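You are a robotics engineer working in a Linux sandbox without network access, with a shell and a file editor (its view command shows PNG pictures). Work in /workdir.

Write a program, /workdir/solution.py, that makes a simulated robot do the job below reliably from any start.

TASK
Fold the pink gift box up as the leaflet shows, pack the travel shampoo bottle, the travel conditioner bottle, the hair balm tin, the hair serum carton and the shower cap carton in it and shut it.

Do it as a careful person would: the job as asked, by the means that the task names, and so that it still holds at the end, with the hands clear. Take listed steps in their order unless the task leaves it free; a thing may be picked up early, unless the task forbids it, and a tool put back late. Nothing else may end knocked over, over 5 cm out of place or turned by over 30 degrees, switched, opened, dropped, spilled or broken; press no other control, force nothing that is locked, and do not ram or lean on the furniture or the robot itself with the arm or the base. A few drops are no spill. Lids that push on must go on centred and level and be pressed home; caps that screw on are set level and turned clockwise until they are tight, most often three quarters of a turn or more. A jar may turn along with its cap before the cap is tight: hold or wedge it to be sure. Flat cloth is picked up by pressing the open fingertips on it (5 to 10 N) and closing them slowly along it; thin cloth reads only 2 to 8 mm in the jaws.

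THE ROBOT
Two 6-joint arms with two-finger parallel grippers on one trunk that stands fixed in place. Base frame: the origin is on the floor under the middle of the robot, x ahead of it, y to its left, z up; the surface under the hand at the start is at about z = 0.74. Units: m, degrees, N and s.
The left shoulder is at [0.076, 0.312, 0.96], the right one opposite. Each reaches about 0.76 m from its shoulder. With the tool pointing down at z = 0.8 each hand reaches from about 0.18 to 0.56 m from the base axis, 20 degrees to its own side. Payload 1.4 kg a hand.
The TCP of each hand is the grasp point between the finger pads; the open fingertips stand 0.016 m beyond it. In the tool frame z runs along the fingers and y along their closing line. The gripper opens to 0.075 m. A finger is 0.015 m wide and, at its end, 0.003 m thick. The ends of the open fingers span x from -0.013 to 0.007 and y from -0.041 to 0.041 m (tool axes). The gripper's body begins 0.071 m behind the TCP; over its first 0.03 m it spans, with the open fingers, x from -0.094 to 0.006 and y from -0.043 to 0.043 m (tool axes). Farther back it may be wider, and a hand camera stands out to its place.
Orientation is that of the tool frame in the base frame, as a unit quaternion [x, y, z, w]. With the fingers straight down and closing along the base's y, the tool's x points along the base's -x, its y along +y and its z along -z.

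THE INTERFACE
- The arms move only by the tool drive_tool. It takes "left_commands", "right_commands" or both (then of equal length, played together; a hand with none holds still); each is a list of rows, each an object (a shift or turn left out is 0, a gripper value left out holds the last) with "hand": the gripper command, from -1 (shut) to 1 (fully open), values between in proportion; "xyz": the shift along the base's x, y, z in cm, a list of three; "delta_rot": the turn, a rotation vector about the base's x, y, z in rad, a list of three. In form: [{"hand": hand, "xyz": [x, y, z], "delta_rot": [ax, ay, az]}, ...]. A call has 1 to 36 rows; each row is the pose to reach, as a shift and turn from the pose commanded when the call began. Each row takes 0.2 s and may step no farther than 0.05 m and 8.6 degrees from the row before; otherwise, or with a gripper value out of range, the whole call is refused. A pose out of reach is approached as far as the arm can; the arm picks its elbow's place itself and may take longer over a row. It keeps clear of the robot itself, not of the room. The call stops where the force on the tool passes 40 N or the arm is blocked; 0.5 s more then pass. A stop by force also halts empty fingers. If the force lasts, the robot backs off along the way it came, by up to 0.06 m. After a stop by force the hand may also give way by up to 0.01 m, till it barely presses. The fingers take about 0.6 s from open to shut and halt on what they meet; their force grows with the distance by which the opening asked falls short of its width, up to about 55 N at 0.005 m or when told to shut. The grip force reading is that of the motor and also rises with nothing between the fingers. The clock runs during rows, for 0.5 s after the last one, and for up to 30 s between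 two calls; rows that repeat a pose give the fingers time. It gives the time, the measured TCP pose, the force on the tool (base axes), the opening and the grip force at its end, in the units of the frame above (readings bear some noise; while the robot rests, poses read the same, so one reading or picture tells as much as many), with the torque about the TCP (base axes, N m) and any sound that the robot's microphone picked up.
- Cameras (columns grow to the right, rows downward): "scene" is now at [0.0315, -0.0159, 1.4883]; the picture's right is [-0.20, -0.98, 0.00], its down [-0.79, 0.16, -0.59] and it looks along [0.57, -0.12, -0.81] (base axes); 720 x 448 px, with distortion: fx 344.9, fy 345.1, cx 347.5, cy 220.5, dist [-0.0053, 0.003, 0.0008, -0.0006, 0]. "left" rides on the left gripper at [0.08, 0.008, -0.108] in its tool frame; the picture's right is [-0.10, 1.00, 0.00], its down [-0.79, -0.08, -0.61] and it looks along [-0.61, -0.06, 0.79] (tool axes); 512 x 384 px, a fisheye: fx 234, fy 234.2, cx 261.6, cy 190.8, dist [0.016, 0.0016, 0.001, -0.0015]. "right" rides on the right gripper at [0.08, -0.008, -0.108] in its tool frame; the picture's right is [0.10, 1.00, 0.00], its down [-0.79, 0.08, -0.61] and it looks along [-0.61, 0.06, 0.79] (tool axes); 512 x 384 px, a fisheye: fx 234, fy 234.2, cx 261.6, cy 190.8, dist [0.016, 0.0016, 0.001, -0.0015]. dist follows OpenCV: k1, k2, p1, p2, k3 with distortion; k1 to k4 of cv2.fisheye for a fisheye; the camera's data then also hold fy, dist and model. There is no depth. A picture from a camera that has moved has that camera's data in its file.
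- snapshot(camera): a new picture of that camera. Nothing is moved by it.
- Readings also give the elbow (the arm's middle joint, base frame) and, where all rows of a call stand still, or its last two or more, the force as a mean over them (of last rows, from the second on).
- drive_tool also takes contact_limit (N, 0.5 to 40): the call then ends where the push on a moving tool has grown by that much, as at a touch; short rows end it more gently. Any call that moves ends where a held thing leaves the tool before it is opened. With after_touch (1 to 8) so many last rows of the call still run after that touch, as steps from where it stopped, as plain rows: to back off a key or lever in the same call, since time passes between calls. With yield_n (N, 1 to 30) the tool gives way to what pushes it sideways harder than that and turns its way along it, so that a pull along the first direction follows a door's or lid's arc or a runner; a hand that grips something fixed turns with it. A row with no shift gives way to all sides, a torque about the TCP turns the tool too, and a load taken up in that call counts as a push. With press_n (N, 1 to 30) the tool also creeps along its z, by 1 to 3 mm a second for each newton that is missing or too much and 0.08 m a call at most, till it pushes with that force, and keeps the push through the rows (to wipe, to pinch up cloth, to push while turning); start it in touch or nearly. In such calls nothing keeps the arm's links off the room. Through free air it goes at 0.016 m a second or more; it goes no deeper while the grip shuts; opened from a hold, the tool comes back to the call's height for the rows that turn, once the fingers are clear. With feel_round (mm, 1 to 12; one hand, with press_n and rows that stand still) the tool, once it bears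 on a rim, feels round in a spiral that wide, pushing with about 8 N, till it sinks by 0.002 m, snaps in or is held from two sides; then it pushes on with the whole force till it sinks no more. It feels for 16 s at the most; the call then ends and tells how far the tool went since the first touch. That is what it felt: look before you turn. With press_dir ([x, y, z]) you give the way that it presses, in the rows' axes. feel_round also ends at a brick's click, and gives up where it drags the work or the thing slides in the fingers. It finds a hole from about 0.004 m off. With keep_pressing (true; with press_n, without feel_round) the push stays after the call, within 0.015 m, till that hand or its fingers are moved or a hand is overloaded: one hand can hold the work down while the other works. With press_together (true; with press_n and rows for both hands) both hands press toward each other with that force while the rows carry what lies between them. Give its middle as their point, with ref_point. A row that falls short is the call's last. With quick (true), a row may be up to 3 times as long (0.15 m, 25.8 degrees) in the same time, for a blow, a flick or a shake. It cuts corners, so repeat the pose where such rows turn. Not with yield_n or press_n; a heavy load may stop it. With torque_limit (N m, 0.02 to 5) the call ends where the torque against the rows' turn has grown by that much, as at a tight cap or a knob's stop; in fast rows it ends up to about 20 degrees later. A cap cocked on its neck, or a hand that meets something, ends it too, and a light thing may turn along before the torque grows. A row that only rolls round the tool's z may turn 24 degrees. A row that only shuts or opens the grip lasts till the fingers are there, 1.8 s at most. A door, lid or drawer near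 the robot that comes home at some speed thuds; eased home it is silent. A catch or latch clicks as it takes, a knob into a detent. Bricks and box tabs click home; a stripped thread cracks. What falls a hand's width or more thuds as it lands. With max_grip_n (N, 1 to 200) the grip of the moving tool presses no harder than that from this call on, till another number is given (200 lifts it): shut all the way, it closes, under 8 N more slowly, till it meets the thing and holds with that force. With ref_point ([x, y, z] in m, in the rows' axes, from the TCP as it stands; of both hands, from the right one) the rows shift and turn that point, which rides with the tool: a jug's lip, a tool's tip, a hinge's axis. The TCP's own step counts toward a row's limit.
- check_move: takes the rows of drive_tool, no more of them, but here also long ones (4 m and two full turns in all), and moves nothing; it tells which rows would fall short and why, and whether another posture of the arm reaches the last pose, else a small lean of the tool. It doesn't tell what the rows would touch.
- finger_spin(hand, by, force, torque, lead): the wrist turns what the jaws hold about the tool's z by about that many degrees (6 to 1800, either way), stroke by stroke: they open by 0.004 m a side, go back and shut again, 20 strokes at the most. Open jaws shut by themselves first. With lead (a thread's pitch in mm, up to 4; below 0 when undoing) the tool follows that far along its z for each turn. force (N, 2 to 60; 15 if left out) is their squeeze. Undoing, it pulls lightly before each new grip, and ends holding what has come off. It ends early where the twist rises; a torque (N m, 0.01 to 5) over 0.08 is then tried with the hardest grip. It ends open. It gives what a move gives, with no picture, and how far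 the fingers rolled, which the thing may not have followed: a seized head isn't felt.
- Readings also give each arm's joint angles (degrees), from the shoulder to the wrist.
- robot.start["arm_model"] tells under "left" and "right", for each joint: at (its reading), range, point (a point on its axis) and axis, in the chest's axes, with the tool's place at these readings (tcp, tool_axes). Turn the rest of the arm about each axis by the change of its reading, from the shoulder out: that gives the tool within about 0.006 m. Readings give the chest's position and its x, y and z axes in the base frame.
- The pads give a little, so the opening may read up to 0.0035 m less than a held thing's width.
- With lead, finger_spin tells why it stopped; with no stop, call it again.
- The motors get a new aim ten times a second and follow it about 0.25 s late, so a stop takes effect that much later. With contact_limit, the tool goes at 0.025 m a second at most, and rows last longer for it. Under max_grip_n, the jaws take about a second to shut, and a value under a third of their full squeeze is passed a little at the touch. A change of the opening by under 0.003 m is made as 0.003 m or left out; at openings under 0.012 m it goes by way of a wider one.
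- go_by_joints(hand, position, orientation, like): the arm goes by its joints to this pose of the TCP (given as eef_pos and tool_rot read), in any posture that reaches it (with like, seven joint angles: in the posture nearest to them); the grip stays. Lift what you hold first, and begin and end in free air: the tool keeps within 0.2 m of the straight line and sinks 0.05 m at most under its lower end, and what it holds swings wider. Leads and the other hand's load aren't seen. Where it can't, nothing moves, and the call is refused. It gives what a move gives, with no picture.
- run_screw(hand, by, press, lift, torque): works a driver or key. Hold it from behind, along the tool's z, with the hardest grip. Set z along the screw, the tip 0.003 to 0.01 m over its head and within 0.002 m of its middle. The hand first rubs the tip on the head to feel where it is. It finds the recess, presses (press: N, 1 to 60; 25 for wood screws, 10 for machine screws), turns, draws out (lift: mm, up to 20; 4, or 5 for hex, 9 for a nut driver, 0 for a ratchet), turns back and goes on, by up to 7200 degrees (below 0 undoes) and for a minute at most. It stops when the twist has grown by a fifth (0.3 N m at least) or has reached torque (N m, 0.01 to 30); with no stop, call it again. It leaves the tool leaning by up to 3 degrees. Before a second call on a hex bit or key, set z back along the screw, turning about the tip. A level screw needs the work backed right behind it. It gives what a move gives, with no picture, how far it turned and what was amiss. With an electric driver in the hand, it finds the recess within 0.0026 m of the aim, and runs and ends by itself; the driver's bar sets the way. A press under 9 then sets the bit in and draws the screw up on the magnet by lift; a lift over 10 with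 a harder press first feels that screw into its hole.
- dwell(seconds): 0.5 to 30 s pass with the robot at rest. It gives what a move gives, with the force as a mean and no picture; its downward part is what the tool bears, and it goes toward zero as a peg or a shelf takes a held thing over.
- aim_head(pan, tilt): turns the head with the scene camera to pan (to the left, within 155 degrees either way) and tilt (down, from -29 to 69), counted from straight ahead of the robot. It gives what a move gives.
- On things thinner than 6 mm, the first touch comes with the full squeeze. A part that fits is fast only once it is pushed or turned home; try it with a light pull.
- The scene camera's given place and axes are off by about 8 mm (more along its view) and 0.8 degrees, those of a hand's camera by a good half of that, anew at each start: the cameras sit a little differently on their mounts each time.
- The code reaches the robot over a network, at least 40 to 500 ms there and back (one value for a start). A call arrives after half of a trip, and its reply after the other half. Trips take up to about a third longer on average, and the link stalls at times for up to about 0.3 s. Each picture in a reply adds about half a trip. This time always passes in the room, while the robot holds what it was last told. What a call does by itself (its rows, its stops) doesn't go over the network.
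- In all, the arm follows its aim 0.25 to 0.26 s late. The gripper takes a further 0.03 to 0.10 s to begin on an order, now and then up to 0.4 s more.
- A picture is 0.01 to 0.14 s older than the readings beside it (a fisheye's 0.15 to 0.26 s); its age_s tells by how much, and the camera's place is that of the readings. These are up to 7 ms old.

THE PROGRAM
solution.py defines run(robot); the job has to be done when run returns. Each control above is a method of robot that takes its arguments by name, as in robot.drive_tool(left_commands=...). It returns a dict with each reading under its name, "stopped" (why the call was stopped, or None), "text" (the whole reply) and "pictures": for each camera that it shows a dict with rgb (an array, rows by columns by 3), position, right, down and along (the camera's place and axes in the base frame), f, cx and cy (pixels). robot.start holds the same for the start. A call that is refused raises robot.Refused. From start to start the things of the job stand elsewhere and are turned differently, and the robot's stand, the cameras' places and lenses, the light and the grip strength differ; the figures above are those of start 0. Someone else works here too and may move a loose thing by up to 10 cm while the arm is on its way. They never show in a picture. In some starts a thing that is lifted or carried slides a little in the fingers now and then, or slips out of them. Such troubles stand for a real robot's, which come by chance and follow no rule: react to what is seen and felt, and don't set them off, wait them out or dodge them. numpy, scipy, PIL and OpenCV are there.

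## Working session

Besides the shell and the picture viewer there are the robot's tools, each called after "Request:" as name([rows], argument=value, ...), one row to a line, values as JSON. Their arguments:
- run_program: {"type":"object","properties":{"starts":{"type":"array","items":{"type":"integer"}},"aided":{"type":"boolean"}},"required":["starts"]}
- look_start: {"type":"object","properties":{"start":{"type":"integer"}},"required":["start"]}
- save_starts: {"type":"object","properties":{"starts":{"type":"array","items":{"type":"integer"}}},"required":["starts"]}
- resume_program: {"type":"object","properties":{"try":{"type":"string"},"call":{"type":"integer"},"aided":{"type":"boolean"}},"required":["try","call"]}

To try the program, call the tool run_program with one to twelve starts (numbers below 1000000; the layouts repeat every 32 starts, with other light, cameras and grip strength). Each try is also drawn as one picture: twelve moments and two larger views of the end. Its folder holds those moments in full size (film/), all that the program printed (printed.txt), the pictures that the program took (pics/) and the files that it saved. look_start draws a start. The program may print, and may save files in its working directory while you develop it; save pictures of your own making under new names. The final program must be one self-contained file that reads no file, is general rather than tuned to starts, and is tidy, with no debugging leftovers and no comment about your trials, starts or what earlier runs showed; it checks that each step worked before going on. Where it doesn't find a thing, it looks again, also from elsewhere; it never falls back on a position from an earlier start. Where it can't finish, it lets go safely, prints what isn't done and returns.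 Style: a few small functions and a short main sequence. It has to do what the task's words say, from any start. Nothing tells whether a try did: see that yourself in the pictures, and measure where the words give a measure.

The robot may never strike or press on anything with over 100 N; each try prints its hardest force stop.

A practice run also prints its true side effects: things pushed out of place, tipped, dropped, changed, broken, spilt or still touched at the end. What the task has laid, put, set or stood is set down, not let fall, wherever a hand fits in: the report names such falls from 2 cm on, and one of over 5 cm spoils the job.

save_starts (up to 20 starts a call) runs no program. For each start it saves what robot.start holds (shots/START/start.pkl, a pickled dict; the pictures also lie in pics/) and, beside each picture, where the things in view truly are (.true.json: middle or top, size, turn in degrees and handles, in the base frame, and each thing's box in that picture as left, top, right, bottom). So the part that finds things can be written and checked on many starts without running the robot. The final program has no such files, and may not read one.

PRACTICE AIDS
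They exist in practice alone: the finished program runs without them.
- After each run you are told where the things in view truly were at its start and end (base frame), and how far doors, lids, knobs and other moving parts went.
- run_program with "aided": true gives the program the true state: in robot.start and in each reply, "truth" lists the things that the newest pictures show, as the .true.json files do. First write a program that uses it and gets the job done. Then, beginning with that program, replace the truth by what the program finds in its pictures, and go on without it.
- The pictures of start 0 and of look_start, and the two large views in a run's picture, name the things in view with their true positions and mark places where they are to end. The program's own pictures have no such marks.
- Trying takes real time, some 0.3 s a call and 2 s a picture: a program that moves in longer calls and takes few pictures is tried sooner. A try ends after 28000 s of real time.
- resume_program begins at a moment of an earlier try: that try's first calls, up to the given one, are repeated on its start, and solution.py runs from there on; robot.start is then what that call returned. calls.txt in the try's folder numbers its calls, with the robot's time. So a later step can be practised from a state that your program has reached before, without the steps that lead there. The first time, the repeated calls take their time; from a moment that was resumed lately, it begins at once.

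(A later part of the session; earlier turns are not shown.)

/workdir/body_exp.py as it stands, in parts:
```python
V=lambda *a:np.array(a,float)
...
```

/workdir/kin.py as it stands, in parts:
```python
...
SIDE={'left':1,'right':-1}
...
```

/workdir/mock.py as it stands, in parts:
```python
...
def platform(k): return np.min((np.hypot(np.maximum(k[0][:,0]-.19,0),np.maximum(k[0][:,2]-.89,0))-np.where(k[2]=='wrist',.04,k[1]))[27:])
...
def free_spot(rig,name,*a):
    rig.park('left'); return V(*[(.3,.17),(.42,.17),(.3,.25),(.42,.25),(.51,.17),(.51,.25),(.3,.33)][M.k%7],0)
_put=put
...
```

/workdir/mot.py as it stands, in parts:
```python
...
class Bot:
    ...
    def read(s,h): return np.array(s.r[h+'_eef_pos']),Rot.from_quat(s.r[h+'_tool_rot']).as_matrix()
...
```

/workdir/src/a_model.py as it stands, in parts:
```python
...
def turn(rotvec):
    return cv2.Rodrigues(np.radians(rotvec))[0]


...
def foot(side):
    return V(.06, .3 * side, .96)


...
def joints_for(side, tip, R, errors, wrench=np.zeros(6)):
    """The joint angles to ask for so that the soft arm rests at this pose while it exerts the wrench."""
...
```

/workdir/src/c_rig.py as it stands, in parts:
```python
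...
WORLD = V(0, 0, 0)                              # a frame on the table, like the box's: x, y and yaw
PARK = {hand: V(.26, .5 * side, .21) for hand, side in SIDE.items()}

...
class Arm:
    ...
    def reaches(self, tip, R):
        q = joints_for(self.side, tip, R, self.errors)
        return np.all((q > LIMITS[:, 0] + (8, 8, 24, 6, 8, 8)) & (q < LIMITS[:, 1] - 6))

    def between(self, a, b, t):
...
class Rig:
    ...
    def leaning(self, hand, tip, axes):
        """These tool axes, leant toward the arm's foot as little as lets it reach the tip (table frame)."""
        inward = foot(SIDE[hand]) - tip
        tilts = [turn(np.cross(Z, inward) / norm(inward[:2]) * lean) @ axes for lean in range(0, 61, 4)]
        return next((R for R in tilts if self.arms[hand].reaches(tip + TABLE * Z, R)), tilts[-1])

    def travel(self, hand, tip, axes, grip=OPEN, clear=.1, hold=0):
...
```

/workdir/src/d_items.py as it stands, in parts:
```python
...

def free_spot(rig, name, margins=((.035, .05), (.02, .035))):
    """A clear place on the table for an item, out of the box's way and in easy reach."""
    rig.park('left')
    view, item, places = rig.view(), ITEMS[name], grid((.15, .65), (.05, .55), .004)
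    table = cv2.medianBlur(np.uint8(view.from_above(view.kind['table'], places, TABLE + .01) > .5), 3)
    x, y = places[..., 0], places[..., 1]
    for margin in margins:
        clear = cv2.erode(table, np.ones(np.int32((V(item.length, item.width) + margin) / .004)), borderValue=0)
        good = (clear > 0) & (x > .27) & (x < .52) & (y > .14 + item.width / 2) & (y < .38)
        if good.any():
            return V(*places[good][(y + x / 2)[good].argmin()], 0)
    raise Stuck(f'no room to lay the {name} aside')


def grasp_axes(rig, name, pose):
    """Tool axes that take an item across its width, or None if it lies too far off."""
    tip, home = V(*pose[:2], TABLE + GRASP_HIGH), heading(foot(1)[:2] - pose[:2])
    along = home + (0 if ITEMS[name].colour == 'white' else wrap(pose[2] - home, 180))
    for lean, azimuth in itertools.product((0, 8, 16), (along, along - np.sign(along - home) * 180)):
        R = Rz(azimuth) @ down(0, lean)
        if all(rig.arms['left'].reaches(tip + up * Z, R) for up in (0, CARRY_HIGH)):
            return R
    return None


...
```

View /workdir/tmp/a.png

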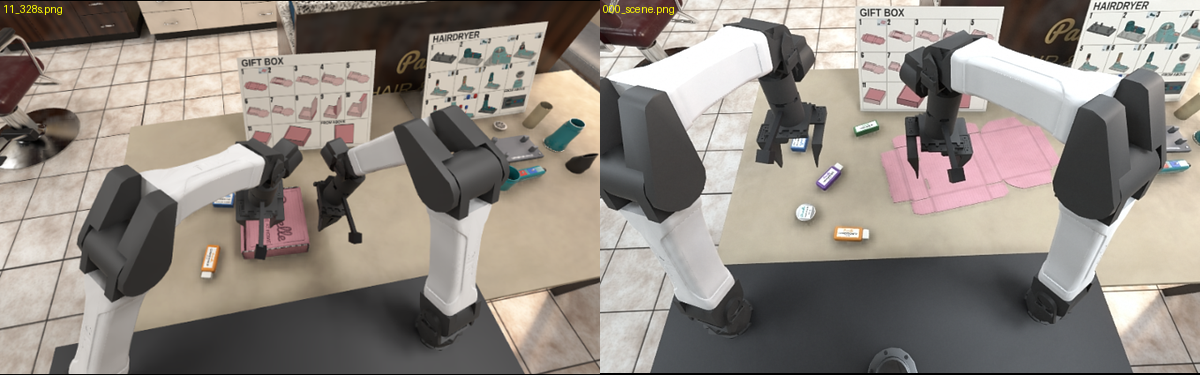

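```bash
cd /workdir && python3 - <<'EOF'
import re
def sub(f,a,b):
    s=open(f).read(); assert s.count(a)==1,(a,s.count(a)); open(f,'w').write(s.replace(a,b))
sub('src/c_rig.py','''        q = joints_for(self.side, tip, R, self.errors)
        return np.all((q > LIMITS[:, 0] + (8, 8, 24, 6, 8, 8)) & (q < LIMITS[:, 1] - 6))
''','''        """Whether the joints have some room at this pose, and the camera is clear of the robot's platform."""
        q = joints_for(self.side, tip, R, self.errors)
        clear = norm(np.maximum(tip + R @ (.09, 0, -.135) - PLATFORM, 0)[::2]) > .045
        return clear and np.all((q > LIMITS[:, 0] + (8, 8, 24, 6, 8, 8)) & (q < LIMITS[:, 1] - 6))
''')
sub('src/c_rig.py','''PARK = {''','''PLATFORM = V(.19, 0, .89)                       # the upper front edge of what the arms stand on
PARK = {''')
sub('src/c_rig.py','''        inward = foot(SIDE[hand]) - tip
        tilts = [turn(np.cross(Z, inward) / norm(inward[:2]) * lean) @ axes for lean in range(0, 61, 4)]
        return next((R for R in tilts if self.arms[hand].reaches(tip + TABLE * Z, R)), tilts[-1])''','''        inward = foot(SIDE[hand]) - tip
        leans = sorted(range(-20, 61, 4), key=abs)
        tilts = [turn(np.cross(Z, inward) / norm(inward[:2]) * lean) @ axes for lean in leans]
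        return next((R for R in tilts if self.arms[hand].reaches(tip + TABLE * Z, R)), axes)''')
sub('src/d_items.py','''np.ones(np.int32((V(item.length, item.width) + margin) / .004))''','''np.ones(np.int32((V(item.width, item.length) + margin) / .004))''')
sub('src/d_items.py','margins=((.035, .05), (.02, .035))','margins=((.06, .035), (.04, .02))')
sub('src/d_items.py','''(x > .27) & (x < .52) & (y > .14 + item.width / 2) & (y < .38)''','''(x > .28) & (x < .52) & (y > .145 + item.length / 2) & (y < .38)''')
sub('src/d_items.py','''[good].argmin()], 0)''','''[good].argmin()], -90)''')
sub('src/d_items.py','(0, 8, 16), (along','(0, 8, -8, 16, -16), (along')
sub('mock.py','[(.3,.17),(.42,.17),(.3,.25),(.42,.25),(.51,.17),(.51,.25),(.3,.33)][M.k%7],0)','[(.285,.19),(.36,.19),(.43,.19),(.5,.19),(.285,.31),(.4,.33),(.5,.31)][M.k%7],-90)')
EOF
(./mock.py 0:16 -e > tmp/m1 & ./mock.py 16:32 -e > tmp/m2; wait); cat tmp/m1 tmp/m2
```

```text
0 get_ready 50s; 1 make_room 64s; 2 lay_out 77s; total 190s calls 70 pics 39
get_ready>park:630 joint r 4 q3 (start 12, 4x)
lay_out>calibrate:710 platform r 14  (start 1, 1x)
get_ready>calibrate:710 joint l 7 q3 (start 14, 2x)
pick>look_closer:805 platform l -9  (start 3, 1x)
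make_room>pick:845 platform l -12  (start 3, 1x)
pick>set_grip:599 platform l -12  (start 3, 1x)
make_room>pick:847 platform l -11  (start 3, 1x)
make_room>put:864 platform l -3  (start 8, 4x)
let_go>set_grip:599 platform l -3  (start 8, 4x)
put>let_go:857 platform l -1  (start 8, 4x)
look_for>park:630 platform l 8  (start 3, 2x)
calibrate>park:630 platform l -0  (start 15, 3x)
lay_out>calibrate:710 platform l -6  (start 15, 3x)
get_ready>park:630 joint l 6 q3 (start 11, 1x)
get_ready>calibrate:710 joint r 7 q3 (start 12, 1x)
calibrate>park:630 joint l 6 q3 (start 14, 1x)
look_for>park:630 joint l 6 q3 (start 14, 1x)
0 get_ready 50s; 1 make_room 23s; 2 lay_out 78s; total 151s calls 54 pics 35
get_ready>park:630 joint l 6 q3 (start 16, 1x)
get_ready>calibrate:710 joint r 7 q3 (start 30, 3x)
calibrate>park:630 platform l -3  (start 18, 3x)
make_room>put:864 platform l 3  (start 18, 3x)
let_go>set_grip:599 platform l 3  (start 18, 3x)
put>let_go:857 platform l 3  (start 18, 2x)
look_for>park:630 platform l -1  (start 25, 2x)
lay_out>calibrate:710 platform l -5  (start 18, 3x)
calibrate>park:630 joint r 3 q3 (start 20, 2x)
lay_out>slide_blank:895 joint r 7 q3 (start 20, 1x)
slide_blank>park:630 joint r 3 q3 (start 20, 1x)
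get_ready>park:630 joint r 5 q3 (start 30, 3x)
get_ready>calibrate:710 joint l 6 q3 (start 25, 1x)
make_room>pick:845 platform l 4  (start 25, 1x)
pick>set_grip:599 platform l 4  (start 25, 1x)
lay_out>calibrate:710 joint r 7 q5 (start 26, 1x)
pick>look_closer:805 joint l 7 q5 (start 31, 1x)
make_room>pick:845 joint l 7 q5 (start 31, 1x)
pick>set_grip:599 joint l 7 q5 (start 31, 1x)
make_room>pick:847 joint l 7 q5 (start 31, 1x)
```

```bash
cd /workdir && sed -i 's/(x > .28) & (x < .52)/(x > .3) \& (x < .52)/' src/d_items.py && ./mk
```

```text
(no output)
```

Request:
run_program(starts=[3,5,12,20], aided=true)

```text
start 3: the program ran to its end; ended at 288 s after 124 calls; force stops 0; side effects: none; picture: runs/063_start3/film.png
truly, at the start (base frame, m): pink gift box middle [0.466, -0.191, 0.741], turned -169.0 degrees; travel shampoo bottle middle [0.433, 0.159, 0.75], turned -39.0 degrees; pink gift box inside top [0.467, -0.192, 0.743], turned -169.0 degrees; travel conditioner bottle middle [0.256, 0.093, 0.75], turned -95.0 degrees; hair balm tin middle [0.319, 0.217, 0.75], turned -7.0 degrees; hair serum carton middle [0.606, 0.055, 0.75], turned -70.0 degrees; shower cap carton middle [0.56, 0.261, 0.749], turned 174.0 degrees; pink gift box right front ear middle [0.331, -0.103, 0.741], turned to -0.0 degrees (shut 90.0, open 0.0); pink gift box right side middle [0.352, -0.213, 0.741], turned to 0.0 degrees (shut 90.0, open 0.0); pink gift box front wall middle [0.445, -0.082, 0.741], turned to -0.0 degrees (shut 90.0, open 0.0); pink gift box wall top middle [0.439, -0.054, 0.741], turned to -0.0 degrees (shut 90.0, open 0.0); pink gift box inner wall middle [0.434, -0.027, 0.741], turned to -0.0 degrees (shut 90.0, open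 0.0); pink gift box right back ear middle [0.374, -0.322, 0.741], turned to 0.0 degrees (shut 90.0, open 0.0); pink gift box left front ear middle [0.558, -0.058, 0.741], turned to -0.0 degrees (shut 90.0, open 0.0); pink gift box back wall middle [0.488, -0.3, 0.741], turned to -0.0 degrees (shut 90.0, open 0.0); pink gift box left side middle [0.58, -0.168, 0.741], turned to 0.0 degrees (shut 90.0, open 0.0)
truly, at the end (base frame, m): pink gift box middle [0.384, -0.113, 0.741], turned -174.0 degrees; travel shampoo bottle middle [0.405, 0.26, 0.75], turned -90.0 degrees; pink gift box inside top [0.384, -0.114, 0.743], turned -174.0 degrees; travel conditioner bottle middle [0.301, 0.301, 0.75], turned -90.0 degrees; hair balm tin middle [0.319, 0.217, 0.75], turned -7.0 degrees; hair serum carton middle [0.476, 0.269, 0.75], turned -90.0 degrees; shower cap carton middle [0.56, 0.261, 0.749], turned 174.0 degrees; pink gift box back wall middle [0.395, -0.223, 0.742], turned to 0.0 degrees (shut 90.0, open 0.0); pink gift box right back ear middle [0.28, -0.235, 0.742], turned to 0.3 degrees (shut 90.0, open 0.0); pink gift box right side middle [0.268, -0.124, 0.742], turned to 0.2 degrees (shut 90.0, open 0.0); pink gift box left back ear middle [0.511, -0.211, 0.742], turned to 0.3 degrees (shut 90.0, open 0.0); pink gift box left side middle [0.499, -0.101, 0.742], turned to 0.3 degrees (shut 90.0, open 0.0); pink gift box lid middle [0.406, -0.329, 0.742], turned to -0.0 degrees (shut 90.0, open 0.0); pink gift box front wall middle [0.373, -0.002, 0.742], turned to 0.1 degrees (shut 90.0, open 0.0); pink gift box right lid wing middle [0.301, -0.343, 0.742], turned to 0.1 degrees (shut 90.0, open 0.0); pink gift box right front ear middle [0.257, -0.013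, 0.742], turned to 0.0 degrees (shut 90.0, open 0.0)
truly, parts that move: pink gift box right front ear turns from 90 (shut) to 0 (open) degrees: -0 at the start, -0 to -0 on the way, 0 at the end; pink gift box right side turns from 90 (shut) to 0 (open) degrees: 0 at the start, 0 to 0.2 on the way, 0.2 at the end; pink gift box front wall turns from 90 (shut) to 0 (open) degrees: -0 at the start, -0 to 0.1 on the way, 0.1 at the end; pink gift box wall top turns from 90 (shut) to 0 (open) degrees: -0 at the start, -0 to -0 on the way, 0 at the end; pink gift box inner wall turns from 90 (shut) to 0 (open) degrees: -0 at the start, -0 to -0 on the way, 0 at the end; pink gift box right back ear turns from 90 (shut) to 0 (open) degrees: 0 at the start, 0 to 0.3 on the way, 0.3 at the end; pink gift box left front ear turns from 90 (shut) to 0 (open) degrees: -0 at the start, -0 to -0 on the way, -0 at the end; pink gift box back wall turns from 90 (shut) to 0 (open) degrees: -0 at the start, -0 to -0 on the way, 0 at the end
Stopped: the flat box could not be slid into place. Not done: laying the box out

start 5: the program ran to its end; ended at 193 s after 95 calls; force stops 0; side effects: none; picture: runs/063_start5/film.png
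truly, at the start (base frame, m): pink gift box middle [0.428, -0.12, 0.741], turned 155.0 degrees; travel shampoo bottle middle [0.525, 0.15, 0.75], turned 101.0 degrees; pink gift box inside top [0.427, -0.121, 0.743], turned 155.0 degrees; travel conditioner bottle middle [0.281, 0.181, 0.75], turned 168.0 degrees; hair balm tin middle [0.596, 0.313, 0.75], turned -132.0 degrees; hair serum carton middle [0.614, 0.111, 0.75], turned 29.0 degrees; shower cap carton middle [0.422, 0.267, 0.749], turned -170.0 degrees; pink gift box right side middle [0.323, -0.07, 0.741], turned to 0.0 degrees (shut 90.0, open 0.0); pink gift box right back ear middle [0.275, -0.17, 0.741], turned to 0.0 degrees (shut 90.0, open 0.0); pink gift box right front ear middle [0.371, 0.032, 0.741], turned to -0.0 degrees (shut 90.0, open 0.0); pink gift box back wall middle [0.38, -0.22, 0.741], turned to -0.0 degrees (shut 90.0, open 0.0); pink gift box front wall middle [0.475, -0.019, 0.741], turned to -0.0 degrees (shut 90.0, open 0.0); pink gift box wall top middle [0.487, 0.006, 0.741], turned to -0.0 degrees (shut 90.0, open 0.0); pink gift box inner wall middle [0.499, 0.031, 0.741], turned to -0.0 degrees (shut 90.0, open 0.0); pink gift box right lid wing middle [0.237, -0.273, 0.741], turned to 0.0 degrees (shut 90.0, open 0.0); pink gift box left side middle [0.532, -0.17, 0.741], turned to 0.0 degrees (shut 90.0, open 0.0)
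truly, at the end (base frame, m): pink gift box middle [0.427, -0.12, 0.741], turned 155.0 degrees; travel shampoo bottle middle [0.547, 0.232, 0.75], turned 69.0 degrees; pink gift box inside top [0.427, -0.121, 0.743], turned 155.0 degrees; travel conditioner bottle middle [0.281, 0.181, 0.75], turned 168.0 degrees; hair balm tin middle [0.596, 0.313, 0.75], turned -132.0 degrees; hair serum carton middle [0.316, 0.256, 0.75], turned -92.0 degrees; shower cap carton middle [0.422, 0.267, 0.749], turned -170.0 degrees; pink gift box back wall middle [0.38, -0.22, 0.741], turned to 0.0 degrees (shut 90.0, open 0.0); pink gift box right back ear middle [0.275, -0.17, 0.742], turned to 0.1 degrees (shut 90.0, open 0.0); pink gift box right side middle [0.323, -0.07, 0.742], turned to 0.0 degrees (shut 90.0, open 0.0); pink gift box left back ear middle [0.485, -0.27, 0.742], turned to 0.0 degrees (shut 90.0, open 0.0); pink gift box left side middle [0.532, -0.17, 0.742], turned to 0.0 degrees (shut 90.0, open 0.0); pink gift box lid middle [0.334, -0.316, 0.741], turned to -0.0 degrees (shut 90.0, open 0.0); pink gift box front wall middle [0.475, -0.019, 0.742], turned to 0.0 degrees (shut 90.0, open 0.0); pink gift box right lid wing middle [0.237, -0.273, 0.742], turned to 0.0 degrees (shut 90.0, open 0.0); pink gift box left lid wing middle [0.428, -0.365, 0.742], turned to 0.0 degrees (shut 90.0, open 0.0)
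truly, parts that move: pink gift box right side turns from 90 (shut) to 0 (open) degrees: 0 at the start, 0 to 0 on the way, 0 at the end; pink gift box right back ear turns from 90 (shut) to 0 (open) degrees: 0 at the start, 0 to 0.1 on the way, 0.1 at the end; pink gift box right front ear turns from 90 (shut) to 0 (open) degrees: -0 at the start, -0 to -0 on the way, -0 at the end; pink gift box back wall turns from 90 (shut) to 0 (open) degrees: -0 at the start, -0 to -0 on the way, 0 at the end; pink gift box front wall turns from 90 (shut) to 0 (open) degrees: -0 at the start, -0 to -0 on the way, 0 at the end; pink gift box wall top turns from 90 (shut) to 0 (open) degrees: -0 at the start, -0 to -0 on the way, -0 at the end; pink gift box inner wall turns from 90 (shut) to 0 (open) degrees: -0 at the start, -0 to -0 on the way, -0 at the end; pink gift box right lid wing turns from 90 (shut) to 0 (open) degrees: 0 at the start, 0 to 0 on the way, 0 at the end
Stopped: the flat box could not be slid into place. Not done: laying the box out

start 12: the program ran to its end; ended at 235 s after 117 calls; force stops 0; side effects: none; picture: runs/063_start12/film.png
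truly, at the start (base frame, m): pink gift box middle [0.487, -0.28, 0.741], turned -177.0 degrees; travel shampoo bottle middle [0.405, -0.04, 0.75], turned -32.0 degrees; pink gift box inside top [0.487, -0.281, 0.743], turned -177.0 degrees; travel conditioner bottle middle [0.386, 0.117, 0.75], turned -26.0 degrees; hair balm tin middle [0.481, 0.189, 0.75], turned 82.0 degrees; hair serum carton middle [0.669, -0.019, 0.75], turned 142.0 degrees; shower cap carton middle [0.508, 0.02, 0.749], turned 129.0 degrees; pink gift box right front ear middle [0.364, -0.174, 0.741], turned to -0.0 degrees (shut 90.0, open 0.0); pink gift box right side middle [0.371, -0.287, 0.741], turned to 0.0 degrees (shut 90.0, open 0.0); pink gift box inner wall middle [0.477, -0.113, 0.741], turned to -0.0 degrees (shut 90.0, open 0.0); pink gift box front wall middle [0.48, -0.169, 0.741], turned to -0.0 degrees (shut 90.0, open 0.0); pink gift box wall top middle [0.479, -0.141, 0.741], turned to -0.0 degrees (shut 90.0, open 0.0); pink gift box right back ear middle [0.378, -0.397, 0.741], turned to 0.0 degrees (shut 90.0, open 0.0); pink gift box back wall middle [0.494, -0.391, 0.741], turned to -0.0 degrees (shut 90.0, open 0.0); pink gift box left front ear middle [0.596, -0.16, 0.741], turned to -0.0 degrees (shut 90.0, open 0.0); pink gift box left side middle [0.603, -0.273, 0.741], turned to 0.0 degrees (shut 90.0, open 0.0)
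truly, at the end (base frame, m): pink gift box middle [0.408, -0.118, 0.741], turned -177.0 degrees; travel shampoo bottle middle [0.377, 0.19, 0.75], turned -89.0 degrees; pink gift box inside top [0.409, -0.12, 0.743], turned -177.0 degrees; travel conditioner bottle middle [0.311, 0.212, 0.75], turned -91.0 degrees; hair balm tin middle [0.46, 0.202, 0.75], turned 94.0 degrees; hair serum carton middle [0.522, 0.182, 0.75], turned 156.0 degrees; shower cap carton middle [0.379, 0.282, 0.749], turned 90.0 degrees; pink gift box back wall middle [0.414, -0.229, 0.742], turned to 0.0 degrees (shut 90.0, open 0.0); pink gift box right back ear middle [0.298, -0.234, 0.742], turned to 0.2 degrees (shut 90.0, open 0.0); pink gift box right side middle [0.292, -0.124, 0.742], turned to 0.2 degrees (shut 90.0, open 0.0); pink gift box left back ear middle [0.53, -0.223, 0.742], turned to 0.2 degrees (shut 90.0, open 0.0); pink gift box left side middle [0.525, -0.112, 0.742], turned to 0.3 degrees (shut 90.0, open 0.0); pink gift box lid middle [0.419, -0.335, 0.742], turned to -0.0 degrees (shut 90.0, open 0.0); pink gift box front wall middle [0.403, -0.007, 0.742], turned to 0.2 degrees (shut 90.0, open 0.0); pink gift box right lid wing middle [0.314, -0.343, 0.742], turned to 0.1 degrees (shut 90.0, open 0.0); pink gift box wall top middle [0.401, 0.021, 0.742], turned to 0.0 degrees (shut 90.0, open 0.0)
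truly, parts that move: pink gift box right front ear turns from 90 (shut) to 0 (open) degrees: -0 at the start, -0 to -0 on the way, 0 at the end; pink gift box right side turns from 90 (shut) to 0 (open) degrees: 0 at the start, 0 to 0.2 on the way, 0.2 at the end; pink gift box inner wall turns from 90 (shut) to 0 (open) degrees: -0 at the start, -0 to -0 on the way, 0 at the end; pink gift box front wall turns from 90 (shut) to 0 (open) degrees: -0 at the start, -0 to 0.2 on the way, 0.2 at the end; pink gift box wall top turns from 90 (shut) to 0 (open) degrees: -0 at the start, -0 to -0 on the way, 0 at the end; pink gift box right back ear turns from 90 (shut) to 0 (open) degrees: 0 at the start, 0 to 0.2 on the way, 0.2 at the end; pink gift box back wall turns from 90 (shut) to 0 (open) degrees: -0 at the start, -0 to -0 on the way, 0 at the end; pink gift box left front ear turns from 90 (shut) to 0 (open) degrees: -0 at the start, -0 to -0 on the way, 0 at the end
Stopped: the flat box could not be slid into place. Not done: laying the box out

start 20: the program ran to its end; ended at 184 s after 104 calls; force stops 0; side effects: none; picture: runs/063_start20/film.png
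truly, at the start (base frame, m): pink gift box middle [0.503, -0.195, 0.741], turned 172.0 degrees; travel shampoo bottle middle [0.489, 0.103, 0.75], turned 112.0 degrees; pink gift box inside top [0.503, -0.196, 0.743], turned 172.0 degrees; travel conditioner bottle middle [0.321, 0.002, 0.75], turned 42.0 degrees; hair balm tin middle [0.404, 0.168, 0.75], turned 123.0 degrees; hair serum carton middle [0.546, 0.285, 0.75], turned -47.0 degrees; shower cap carton middle [0.595, 0.122, 0.749], turned -99.0 degrees; pink gift box right front ear middle [0.405, -0.066, 0.741], turned to -0.0 degrees (shut 90.0, open 0.0); pink gift box right side middle [0.388, -0.178, 0.741], turned to 0.0 degrees (shut 90.0, open 0.0); pink gift box right back ear middle [0.372, -0.287, 0.741], turned to 0.0 degrees (shut 90.0, open 0.0); pink gift box front wall middle [0.519, -0.084, 0.741], turned to -0.0 degrees (shut 90.0, open 0.0); pink gift box wall top middle [0.523, -0.057, 0.741], turned to -0.0 degrees (shut 90.0, open 0.0); pink gift box inner wall middle [0.527, -0.03, 0.741], turned to 0.0 degrees (shut 90.0, open 0.0); pink gift box back wall middle [0.487, -0.305, 0.741], turned to -0.0 degrees (shut 90.0, open 0.0); pink gift box right lid wing middle [0.366, -0.397, 0.741], turned to 0.0 degrees (shut 90.0, open 0.0)
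truly, at the end (base frame, m): pink gift box middle [0.395, -0.118, 0.741], turned 175.0 degrees; travel shampoo bottle middle [0.296, 0.289, 0.75], turned 90.0 degrees; pink gift box inside top [0.395, -0.12, 0.743], turned 175.0 degrees; travel conditioner bottle middle [0.296, 0.186, 0.75], turned 90.0 degrees; hair balm tin middle [0.404, 0.168, 0.75], turned 123.0 degrees; hair serum carton middle [0.546, 0.285, 0.75], turned -47.0 degrees; shower cap carton middle [0.51, 0.165, 0.749], turned -97.0 degrees; pink gift box back wall middle [0.386, -0.229, 0.742], turned to 0.0 degrees (shut 90.0, open 0.0); pink gift box right back ear middle [0.271, -0.22, 0.742], turned to 0.2 degrees (shut 90.0, open 0.0); pink gift box right side middle [0.28, -0.109, 0.742], turned to 0.2 degrees (shut 90.0, open 0.0); pink gift box left back ear middle [0.502, -0.238, 0.742], turned to 0.3 degrees (shut 90.0, open 0.0); pink gift box left side middle [0.511, -0.128, 0.742], turned to 0.3 degrees (shut 90.0, open 0.0); pink gift box lid middle [0.378, -0.335, 0.742], turned to -0.0 degrees (shut 90.0, open 0.0); pink gift box front wall middle [0.404, -0.008, 0.742], turned to 0.1 degrees (shut 90.0, open 0.0); pink gift box right lid wing middle [0.272, -0.33, 0.742], turned to 0.1 degrees (shut 90.0, open 0.0); pink gift box left lid wing middle [0.483, -0.347, 0.742], turned to 0.1 degrees (shut 90.0, open 0.0)
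truly, parts that move: pink gift box right front ear turns from 90 (shut) to 0 (open) degrees: -0 at the start, -0 to -0 on the way, 0 at the end; pink gift box right side turns from 90 (shut) to 0 (open) degrees: 0 at the start, 0 to 0.2 on the way, 0.2 at the end; pink gift box right back ear turns from 90 (shut) to 0 (open) degrees: 0 at the start, 0 to 0.2 on the way, 0.2 at the end; pink gift box front wall turns from 90 (shut) to 0 (open) degrees: -0 at the start, -0 to 0.4 on the way, 0.1 at the end; pink gift box wall top turns from 90 (shut) to 0 (open) degrees: -0 at the start, -0 to -0 on the way, 0 at the end; pink gift box inner wall turns from 90 (shut) to 0 (open) degrees: 0 at the start, 0 to 0 on the way, 0 at the end; pink gift box back wall turns from 90 (shut) to 0 (open) degrees: -0 at the start, -0 to -0 on the way, 0 at the end; pink gift box right lid wing turns from 90 (shut) to 0 (open) degrees: 0 at the start, 0 to 0.1 on the way, 0.1 at the end
Stopped: the flat box could not be slid into place. Not done: laying the box out
```

```bash
cd /workdir; ls runs | tail -4; grep -h "^==" runs/06[3-6]*/log.txt; cat runs/06[3-6]*/printed.txt
```

```text
063_start12
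063_start20
063_start3
063_start5
== 0 get_ready call 0 robot 0s real 0s
== 1 make_room call 30 robot 53s real 127s
== 2 lay_out call 82 robot 162s real 374s
== end robot 235s real 530s from 16:08:43
== 0 get_ready call 0 robot 0s real 0s
== 1 make_room call 30 robot 46s real 118s
== 2 lay_out call 69 robot 118s real 293s
== end robot 184s real 431s from 16:08:44
== 0 get_ready call 0 robot 0s real 0s
== 1 make_room call 30 robot 63s real 142s
== 2 lay_out call 91 robot 209s real 448s
== end robot 288s real 612s from 16:08:43
== 0 get_ready call 0 robot 0s real 0s
== 1 make_room call 30 robot 52s real 126s
== 2 lay_out call 62 robot 122s real 294s
== end robot 193s real 436s from 16:08:43
Stopped: the flat box could not be slid into place. Not done: laying the box out
Stopped: the flat box could not be slid into place. Not done: laying the box out
Stopped: the flat box could not be slid into place. Not done: laying the box out
Stopped: the flat box could not be slid into place. Not done: laying the box out
```

```bash
cd /workdir && sed -n 1,75p runs/063_start3/log.txt | cut -c1-230 | grep -v "snapshot\|view:" | head -60
```

```text
box[466 -191 1 11 0] purple[433 159 0 -39 0] orange[256 93 0 -95 0] white[319 217 0 -7 0] green[606 55 0 -70 0] blue[560 261 -1 174 0]
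== 0 get_ready call 0 robot 0s real 0s
1 1s get_ready:910   | 
2 4s park>travel:625  l[0 -1 1]a0F[1 1 1]o75 | 
3 6s park>settle:606  l[-1 0 1]a0F[0 1 0]o75 | 
4 9s park>travel:625  r[-1 0 0]a0F[1 -1 1]o75 | 
5 10s park>settle:606  r[0 0 0]a0F[1 -1 1]o75 | 
  = refit_camera [-4 -9 -12] [ 0.3 -0.7  0.1] n264
7 16s calibrate>travel:625  l[0 0 0]a0F[0 0 -1]o75 | box[-10 8 1 -1 0]
  = refit_camera [14 11 9] [ 5.1  4.  -0.9] n165
  = refit_camera [9 -1 -2] [-0.1  0.1  0.1] n81
9 20s calibrate>travel:625  l[0 -1 2]a0F[1 -1 0]o75 | 
  = refit_camera [5 -1 8] [-0.3  0.7 -0.6] n186
  = refit_camera [0 0 0] [-0.1  0.   0.1] n83
11 24s calibrate>travel:625  l[-1 3 -2]a1F[2 -3 2]o75 | 
  = refit_camera [0 2 -2] [-0.2  1.1 -0.1] n172
  = refit_camera [0 0 0] [-0.1  0.   0.1] n82
13 28s calibrate>travel:625  l[0 2 -2]a0F[-1 0 0]o75 | 
  = refit_camera [2 -2 1] [-0.7 -0.3  0.1] n204
15 32s calibrate>travel:625  l[-2 1 -1]a1F[-1 1 0]o75 | 
  = refit_camera [2 2 -9] [-0.6 -0.2  0.1] n188
17 38s park>travel:625  l[1 0 -1]a1F[-1 0 -1]o75 | 
18 39s park>settle:606  l[0 -1 -1]a0F[1 1 2]o75 | 
  = refit_camera [-3 0 -4] [ 0.  -0.3 -0. ] n267
  = calibrate left [-0.6  1.3  0.3  4.5 -0.1 -1.5 -0.2 -0.5  0.  25.9 -4.5  3.5  0.   0.   0.9  0.8  8.5 -0.9 -2.1  0.   0.2  0.1] 2/0.5 f1/0.2 3/0.3 f1/0.2 2/0.5 f0/0.1 1/0.2 5/0.4
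20 43s calibrate>travel:625  r[-1 1 1]a0F[1 0 0]o75 | 
  = refit_camera [14 -6 -3] [ 0.6  1.7 -0.7] n220
  = refit_camera [-2 -2 3] [-0.1 -0.1  0.1] n82
22 47s calibrate>travel:625  r[-1 0 1]a0F[0 0 0]o75 | 
  = refit_camera [1 -6 1] [-1.4  0.1  0.1] n185
  = refit_camera [0 0 1] [-0.1 -0.1  0.1] n82
24 51s calibrate>travel:625  r[0 0 1]a0F[1 0 1]o75 | 
  = refit_camera [1 3 3] [-0.1  0.5  0.1] n168
  = refit_camera [0 0 0] [-0.1 -0.   0.1] n81
26 57s calibrate>travel:625  r[-1 0 -1]a0F[-2 1 0]o75 | 
  = refit_camera [5 2 -1] [0.7 0.6 0.2] n192
28 62s park>travel:625  r[0 0 -1]a0F[-1 2 -1]o75 | 
29 63s park>settle:606  r[0 0 -1]a0F[0 0 0]o75 | 
  = refit_camera [-1 0 -2] [-0.  -0.1 -0. ] n267
  = calibrate right [-0.2  0.2  1.2  1.7 -0.5  0.3  0.1 -1.  -0.  22.6 -6.1 -0.7  0.   0.1  0.8  0.8 -1.2 -1.5  4.  -0.  -0.5  0.1] 2/0.3 f1/0.5 3/0.3 f1/0.5 1/0.2 f0/0.2 3/0.4
== 1 make_room call 30 robot 63s real 142s
  = find_items green[12 -5 0] white[9 -6 0] blue[9 -3 2] orange[7 -9 1] purple[7 -7 -1]
33 73s look_closer>travel:625  l[0 0 1]a0F[0 -1 0]o75 | 
  = find_items orange[6 -6 1] purple[8 -5 1]
35 78s make_room>pick:845  l[0 -2 1]a0F[-1 1 0]o64 | 
36 81s pick>set_grip:599  l[-1 0 0]a0F[0 -1 -1]o36 | 
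37 84s make_room>pick:847  l[-1 0 0]a0F[0 0 -1]o0 |  STOP stopped in row 3 (left hand): the held thing left the tool; the commanded pose i
38 86s let_go>set_grip:599  l[0 0 0]a0F[-1 0 0]o56 | 
39 87s pick>let_go:857  l[0 0 0]a0F[0 0 -1]o56 | 
40 91s park>travel:625  l[-1 1 0]a0F[1 1 1]o75 | 
41 92s park>settle:606  l[0 0 0]a0F[-1 0 -1]o75 | 
  = find_items green[12 -4 0] white[9 -6 0] orange[8 -8 0] blue[9 -3 2] purple[7 -7 -1]
44 101s look_closer>travel:625  l[0 0 0]a0F[-1 1 0]o75 | 
  = find_items purple[8 -3 1] orange[7 -6 0]
46 106s make_room>pick:845  l[1 -1 2]a0F[0 1 -1]o64 | 
47 109s pick>set_grip:599  l[0 1 0]a0F[1 0 0]o35 | 
48 110s make_room>pick:847  l[0 2 -4]a1F[0 0 1]o35 | orange[256 97 65 -94 0]
```

```bash
cd /workdir && grep -h "= calibrate" runs/063*/log.txt | cut -c1-260; grep -h "= find_items" runs/063_start{12,20,5}/log.txt | cut -c14-170
```

```text
  = calibrate left [  0.1  -0.2   0.   -1.2   0.3  -0.7  -0.1  -0.8  -0.  -16.   -1.6  -3.    0.   -0.    0.8   0.9  -0.8   3.5   1.3  -0.2  -0.   -0.1] 4/0.4 f1/0.2 2/0.4 f0/0.1 4/0.4 f0/0.1 4/0.2 3/0.4
  = calibrate right [ 0.4 -1.1  1.6  0.6  0.6 -0.1  0.3 -0.7  0.   0.2 -2.4 -2.4  0.   0.1  0.8  0.9  4.1  2.3 -3.4 -0.3 -0.2 -0.1] 1/0.2 f1/0.3 3/0.4 f1/0.3 1/0.2 f0/0.1 1/0.2
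  = calibrate left [ 0.1  1.2  0.7  1.5  1.4 -0.   0.4 -1.2 -0.  15.2  0.8  2.7  0.   0.   0.9  0.8  1.6 -3.   0.5 -0.2 -0.1  0.1] 2/0.4 f0/0.2 2/0.4 f1/0.3 2/0.3 f0/0.2 3/0.4 3/0.3
  = calibrate right [ 0.3 -0.1  0.6  0.3  1.3 -0.9 -0.3 -0.8  0.   7.8  3.9 -2.8  0.   0.   0.8  0.8 -0.8  1.8  2.8 -0.1 -0.4 -0.1] 2/0.1 f1/0.4 2/0.1 f1/0.4 4/0.6 f0/0.2 2/0.2
  = calibrate left [-0.6  1.3  0.3  4.5 -0.1 -1.5 -0.2 -0.5  0.  25.9 -4.5  3.5  0.   0.   0.9  0.8  8.5 -0.9 -2.1  0.   0.2  0.1] 2/0.5 f1/0.2 3/0.3 f1/0.2 2/0.5 f0/0.1 1/0.2 5/0.4
  = calibrate right [-0.2  0.2  1.2  1.7 -0.5  0.3  0.1 -1.  -0.  22.6 -6.1 -0.7  0.   0.1  0.8  0.8 -1.2 -1.5  4.  -0.  -0.5  0.1] 2/0.3 f1/0.5 3/0.3 f1/0.5 1/0.2 f0/0.2 3/0.4
  = calibrate left [ -0.3  -0.6  -0.3  -1.8   1.9  -1.1  -0.2  -0.7   0.  -27.6  -7.   -6.2   0.   -0.    0.7   1.    1.9  -1.7   4.6   0.   -0.3   0.1] 3/0.5 f1/0.3 2/0.2 f1/0.2 2/0.3 f0/0.1 3/0.2 3/0.3
  = calibrate right [  1.   -0.9  -0.2  -1.6   0.3   3.   -0.6  -0.5   0.  -18.1  -4.9  -4.5   0.   -0.    0.8   1.    3.3  -6.   -1.8  -0.1  -0.    0.3] 2/0.2 f0/0.3 2/0.3 f1/0.3 4/0.6 f0/0.1 2/0.2
s green[-7 -1 0] blue[-11 -2 1] orange[-13 -3 0] white[-12 0 0] purple[-12 -4 0]
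s blue[-10 1 1] orange[-10 0 0] white[-11 1 0]
s green[-7 -1 0] blue[-11 -1 1] white[-12 0 0] orange[-13 -4 1] purple[-12 -4 0]
s blue[-9 0 1] purple[-10 -1 2]
s green[-7 -1 0] blue[-11 -1 1] white[-12 0 0] orange[-13 -4 1] purple[-12 -3 1]
s blue[-11 -3 1]
s green[-7 -1 0] white[-12 0 0] orange[-13 -4 1] blue[-12 -3 0] purple[-12 -3 1]
s green[-10 -2 0]
s orange[-13 -4 1] green[-9 -2 2] blue[-12 -3 0] purple[-12 -3 1]
s orange[-10 2 1] white[-12 1 0] blue[-10 -1 0] purple[-11 2 -1] green[-7 0 0]
s green[9 0 1] orange[6 1 0] white[6 0 0] blue[7 1 1] purple[6 0 2]
s orange[7 0 0]
s green[7 -1 1] orange[7 -2 0] white[6 0 0] blue[7 1 1] purple[7 0 2]
s purple[6 5 0] blue[6 4 1]
s green[7 -1 1] white[6 0 0] orange[7 -2 0] blue[7 1 1] purple[7 -3 2]
s blue[8 3 1] white[10 2 0]
s green[9 -1 1] orange[7 -2 0] blue[7 0 1] purple[7 -3 2]
s green[7 5 1] orange[5 4 0] purple[5 3 0] white[4 4 0]
s green[-16 5 1] white[-22 6 0] orange[-17 -3 2] blue[-20 -1 2] purple[-17 2 1]
s purple[-22 -3 3] green[-14 3 -1]
s none
s green[-16 5 1] white[-22 6 0] orange[-17 -3 2] blue[-20 -1 2] purple[-17 3 3]
s green[-14 2 1] purple[-16 2 1]
s white[-22 6 0] orange[-17 -3 2] blue[-20 -1 2] green[-15 2 1] purple[-19 3 2]
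s blue[-16 -3 2] green[-13 0 1]
s green[-19 -2 2] white[-22 6 0] blue[-20 -1 2] orange[-17 -3 2] purple[-20 1 3]
```

```bash
cd /workdir && for s in 3 5 12 20; do echo "-- $s"; grep -E "pick|put|pull_in|let_go|STOP" runs/063_start$s/log.txt | grep -v "let_go" | cut -d' ' -f1,3- | sed 's/make_room>//; s/  */ /g' | cut -c1-120; done
```

```text
-- 3
35 pick:845 l[0 -2 1]a0F[-1 1 0]o64 | 
36 pick>set_grip:599 l[-1 0 0]a0F[0 -1 -1]o36 | 
37 pick:847 l[-1 0 0]a0F[0 0 -1]o0 | STOP stopped in row 3 (left hand): the held thing left the tool; the commanded pose
46 pick:845 l[1 -1 2]a0F[0 1 -1]o64 | 
47 pick>set_grip:599 l[0 1 0]a0F[1 0 0]o35 | 
48 pick:847 l[0 2 -4]a1F[0 0 1]o35 | orange[256 97 65 -94 0]
49 put:864 l[0 1 -1]a0F[0 -1 0]o35 | orange[298 301 66 -90 1]
50 put:864 l[1 0 2]a0F[0 0 -3]o35 | orange[300 301 0 -90 1]
59 pick:845 l[1 -2 2]a1F[-1 1 0]o64 | 
60 pick>set_grip:599 l[0 0 1]a0F[-1 0 -1]o35 | 
61 pick:847 l[-2 1 -3]a0F[-1 1 2]o35 | purple[431 161 64 -38 0]
62 put:864 l[-1 -1 -3]a1F[-3 2 0]o35 | purple[401 259 62 -90 1]
63 put:864 l[2 -1 3]a0F[0 1 -4]o35 | purple[405 260 0 -90 0]
73 pick>pull_in:822 l[-6 3 -1]a2F[0 0 -6]o0 | 
74 pick>pull_in:823 l[-5 4 0]a1F[-2 1 -6]o0 | green[490 171 0 -63 0]
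75 pick>pull_in:825 l[-1 2 -3]a1F[0 0 1]o0 | 
82 pick:845 l[1 -1 2]a0F[1 -1 -2]o54 | 
83 pick>set_grip:599 l[0 0 1]a0F[0 0 -1]o25 | 
84 pick:847 l[-1 0 -4]a1F[0 1 1]o25 | green[488 172 64 -62 0]
85 put:864 l[-1 0 -3]a0F[-2 2 1]o25 | green[472 269 64 -90 0]
86 put:864 l[1 -1 2]a0F[0 0 -3]o25 | green[476 269 1 -90 1]
-- 5
44 pick>pull_in:822 l[-5 -1 2]a1F[2 -1 -7]o0 | 
45 pick>pull_in:823 l[4 0 2]a1F[-4 1 -5]o0 | purple[547 232 0 70 0] green[520 153 0 29 0]
46 pick>pull_in:825 l[-1 0 -3]a0F[3 1 0]o0 | 
53 pick:845 l[2 -1 3]a0F[0 0 0]o54 | 
54 pick>set_grip:599 l[1 -1 0]a0F[1 0 0]o25 | 
55 pick:847 l[-2 0 -6]a1F[-3 0 0]o25 | green[519 153 64 29 1]
56 put:864 l[-1 0 -1]a0F[-1 0 0]o25 | green[316 256 72 -92 1]
57 put:864 l[0 1 2]a0F[0 1 0]o25 | green[316 256 6 -92 1]
-- 12
35 pick:845 l[1 -1 3]a0F[0 -1 0]o64 | 
36 pick>set_grip:599 l[-1 0 0]a0F[-1 -1 0]o35 | 
37 pick:847 l[-1 0 -3]a0F[1 -1 1]o35 | orange[386 117 66 -27 0]
38 put:864 l[-1 0 -2]a0F[1 0 0]o35 | orange[309 211 69 -90 0]
39 put:864 l[0 0 1]a0F[0 0 -1]o35 | orange[311 213 3 -91 0]
48 pick:845 l[0 -2 3]a1F[1 0 -1]o64 | 
49 pick>set_grip:599 l[-1 0 0]a0F[1 -1 0]o35 | 
50 pick:847 l[-1 0 -5]a1F[-2 3 0]o35 | purple[405 -41 64 -32 1]
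51 put:864 l[0 1 -2]a0F[-1 1 2]o35 | purple[379 190 70 -91 1]
52 put:864 l[0 1 0]a0F[1 -1 0]o35 | purple[379 190 4 -91 0]
61 pick:845 l[1 0 3]a0F[2 -2 0]o70 | 
62 pick>set_grip:599 l[0 0 2]a0F[-2 2 0]o40 | 
63 pick:847 l[-2 1 -5]a1F[1 -1 1]o40 | blue[507 20 62 130 1]
64 put:864 l[2 1 -1]a0F[-3 0 1]o40 | blue[380 282 68 90 1]
65 put:864 l[1 0 1]a0F[0 0 0]o40 | blue[380 282 2 90 0]
75 pick>pull_in:822 l[-3 4 0]a1F[1 -1 -5]o0 | 
76 pick>pull_in:823 l[4 0 2]a1F[-2 2 -4]o0 | white[460 202 0 94 0] green[522 182 0 156 0]
77 pick>pull_in:825 l[-1 0 -4]a1F[0 0 0]o0 | 
-- 20
35 pick:845 l[1 -2 3]a1F[0 -1 0]o64 | 
36 pick>set_grip:599 l[1 0 0]a0F[0 0 0]o35 | 
37 pick:847 l[-1 1 -3]a0F[-1 1 1]o35 | orange[321 3 65 42 1]
38 put:864 l[-2 0 0]a1F[-1 0 0]o35 | orange[294 188 68 90 1]
39 put:864 l[0 -1 1]a0F[0 1 0]o35 | orange[296 186 1 90 0]
48 pick:845 l[-1 -2 2]a0F[4 -1 0]o64 | 
49 pick>set_grip:599 l[0 -2 2]a0F[0 0 0]o35 | 
50 pick:847 l[-3 -1 -5]a0F[1 -1 1]o35 | purple[485 104 62 112 0]
51 put:864 l[-3 -1 -1]a1F[0 1 1]o35 | purple[294 289 65 90 1]
52 put:864 l[0 0 3]a0F[1 0 -3]o35 | purple[296 289 0 90 0]
62 pick>pull_in:822 l[-5 -2 0]a1F[-1 1 -6]o0 | 
63 pick>pull_in:823 l[-14 -1 -4]a3F[-2 0 1]o0 | blue[495 167 12 -97 50]
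64 pick>pull_in:825 l[-1 -1 -4]a1F[2 -1 0]o0 | blue[510 165 -1 -97 0]
```

```bash
cd /workdir && for s in 3 5 12 20; do echo "-- $s"; sed -n '/== 2/,$p' runs/063_start$s/log.txt | grep -E "slide_blank:|view|refit" | grep -v "refit" | cut -d' ' -f1,3- | sed 's/lay_out>//; s/  */ /g' | cut -c1-120 | head -13; done
```

```text
-- 3
92 survey>view:640 scene | 
94 slide_blank:896 r[-4 1 0]a1F[0 0 -9]o75 | 
95 slide_blank:900 r[2 0 2]a1F[-5 2 -9]o75 | box[-56 68 1 -4 0]
96 slide_blank:903 r[-2 0 -2]a1F[-1 0 1]o75 | 
99 survey>view:640 scene | 
101 slide_blank:896 r[-5 1 1]a1F[0 0 -10]o75 | 
102 slide_blank:900 r[-1 1 1]a1F[-3 3 -8]o75 | box[-24 32 1 -1 0]
103 slide_blank:903 r[-2 -2 -2]a0F[-1 0 0]o75 | 
106 survey>view:640 scene | 
108 slide_blank:896 r[-4 1 1]a1F[-2 1 -8]o75 | 
109 slide_blank:900 r[-2 -1 1]a1F[-2 4 -11]o75 | box[-14 14 1 -1 0]
110 slide_blank:903 r[-2 -1 -2]a1F[1 0 0]o75 | 
113 survey>view:640 scene | 
-- 5
63 survey>view:640 scene | 
65 slide_blank:896 r[0 -2 0]a1F[0 1 -9]o75 | 
66 slide_blank:900 r[-11 -1 0]a2F[1 -2 -9]o75 | 
67 slide_blank:903 r[-1 0 -1]a0F[0 1 0]o75 | 
70 survey>view:640 scene | 
72 slide_blank:896 r[-2 -1 0]a1F[2 0 -9]o75 | 
73 slide_blank:900 r[-11 -1 1]a2F[1 -2 -12]o75 | 
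74 slide_blank:903 r[-1 1 -2]a1F[-1 -1 1]o75 | 
77 survey>view:640 scene | 
79 slide_blank:896 r[-2 -3 1]a1F[1 0 -8]o75 | 
80 slide_blank:900 r[-10 -2 0]a2F[1 -3 -11]o75 | 
81 slide_blank:903 r[-1 -1 -2]a1F[-1 1 0]o75 | 
84 survey>view:640 scene | 
-- 12
85 survey>view:640 scene | 
87 slide_blank:896 r[-3 1 1]a1F[2 0 -9]o75 | 
88 slide_blank:900 r[11 0 3]a2F[-3 3 -7]o75 | box[-35 108 1 0 0]
89 slide_blank:903 r[0 -3 -2]a1F[-1 0 0]o75 | 
92 survey>view:640 scene | 
94 slide_blank:896 r[-2 0 2]a0F[1 1 -10]o75 | 
95 slide_blank:900 r[8 0 3]a2F[-2 3 -7]o75 | box[-7 45 1 -1 0]
96 slide_blank:903 r[0 -2 -2]a1F[-1 0 0]o75 | 
99 survey>view:640 scene | 
101 slide_blank:896 r[-3 0 2]a1F[2 2 -9]o75 | 
102 slide_blank:900 r[3 -2 3]a1F[-2 2 -8]o75 | box[3 16 1 0 0]
103 slide_blank:903 r[-3 -1 -4]a0F[0 0 1]o75 | 
106 survey>view:640 scene | 
-- 20
72 survey>view:640 scene | 
74 slide_blank:896 r[-4 -2 0]a1F[0 0 -9]o75 | 
75 slide_blank:900 r[2 0 0]a0F[-3 1 -7]o75 | box[-85 38 1 3 0]
76 slide_blank:903 r[-1 -1 -3]a1F[0 0 0]o75 | 
79 survey>view:640 scene | 
81 slide_blank:896 r[-4 1 0]a1F[-1 -1 -9]o75 | 
82 slide_blank:900 r[3 -1 0]a0F[-3 1 -8]o75 | box[-31 10 1 1 0]
83 slide_blank:903 r[-1 -1 -2]a0F[1 -1 1]o75 | 
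86 survey>view:640 scene | 
88 slide_blank:896 r[-3 -1 0]a1F[-1 0 -8]o75 | 
89 slide_blank:900 r[2 -1 -1]a1F[-4 1 -7]o75 | box[-19 6 1 1 0]
90 slide_blank:903 r[-1 -2 -3]a0F[-1 0 1]o75 | 
93 survey>view:640 scene | 
```

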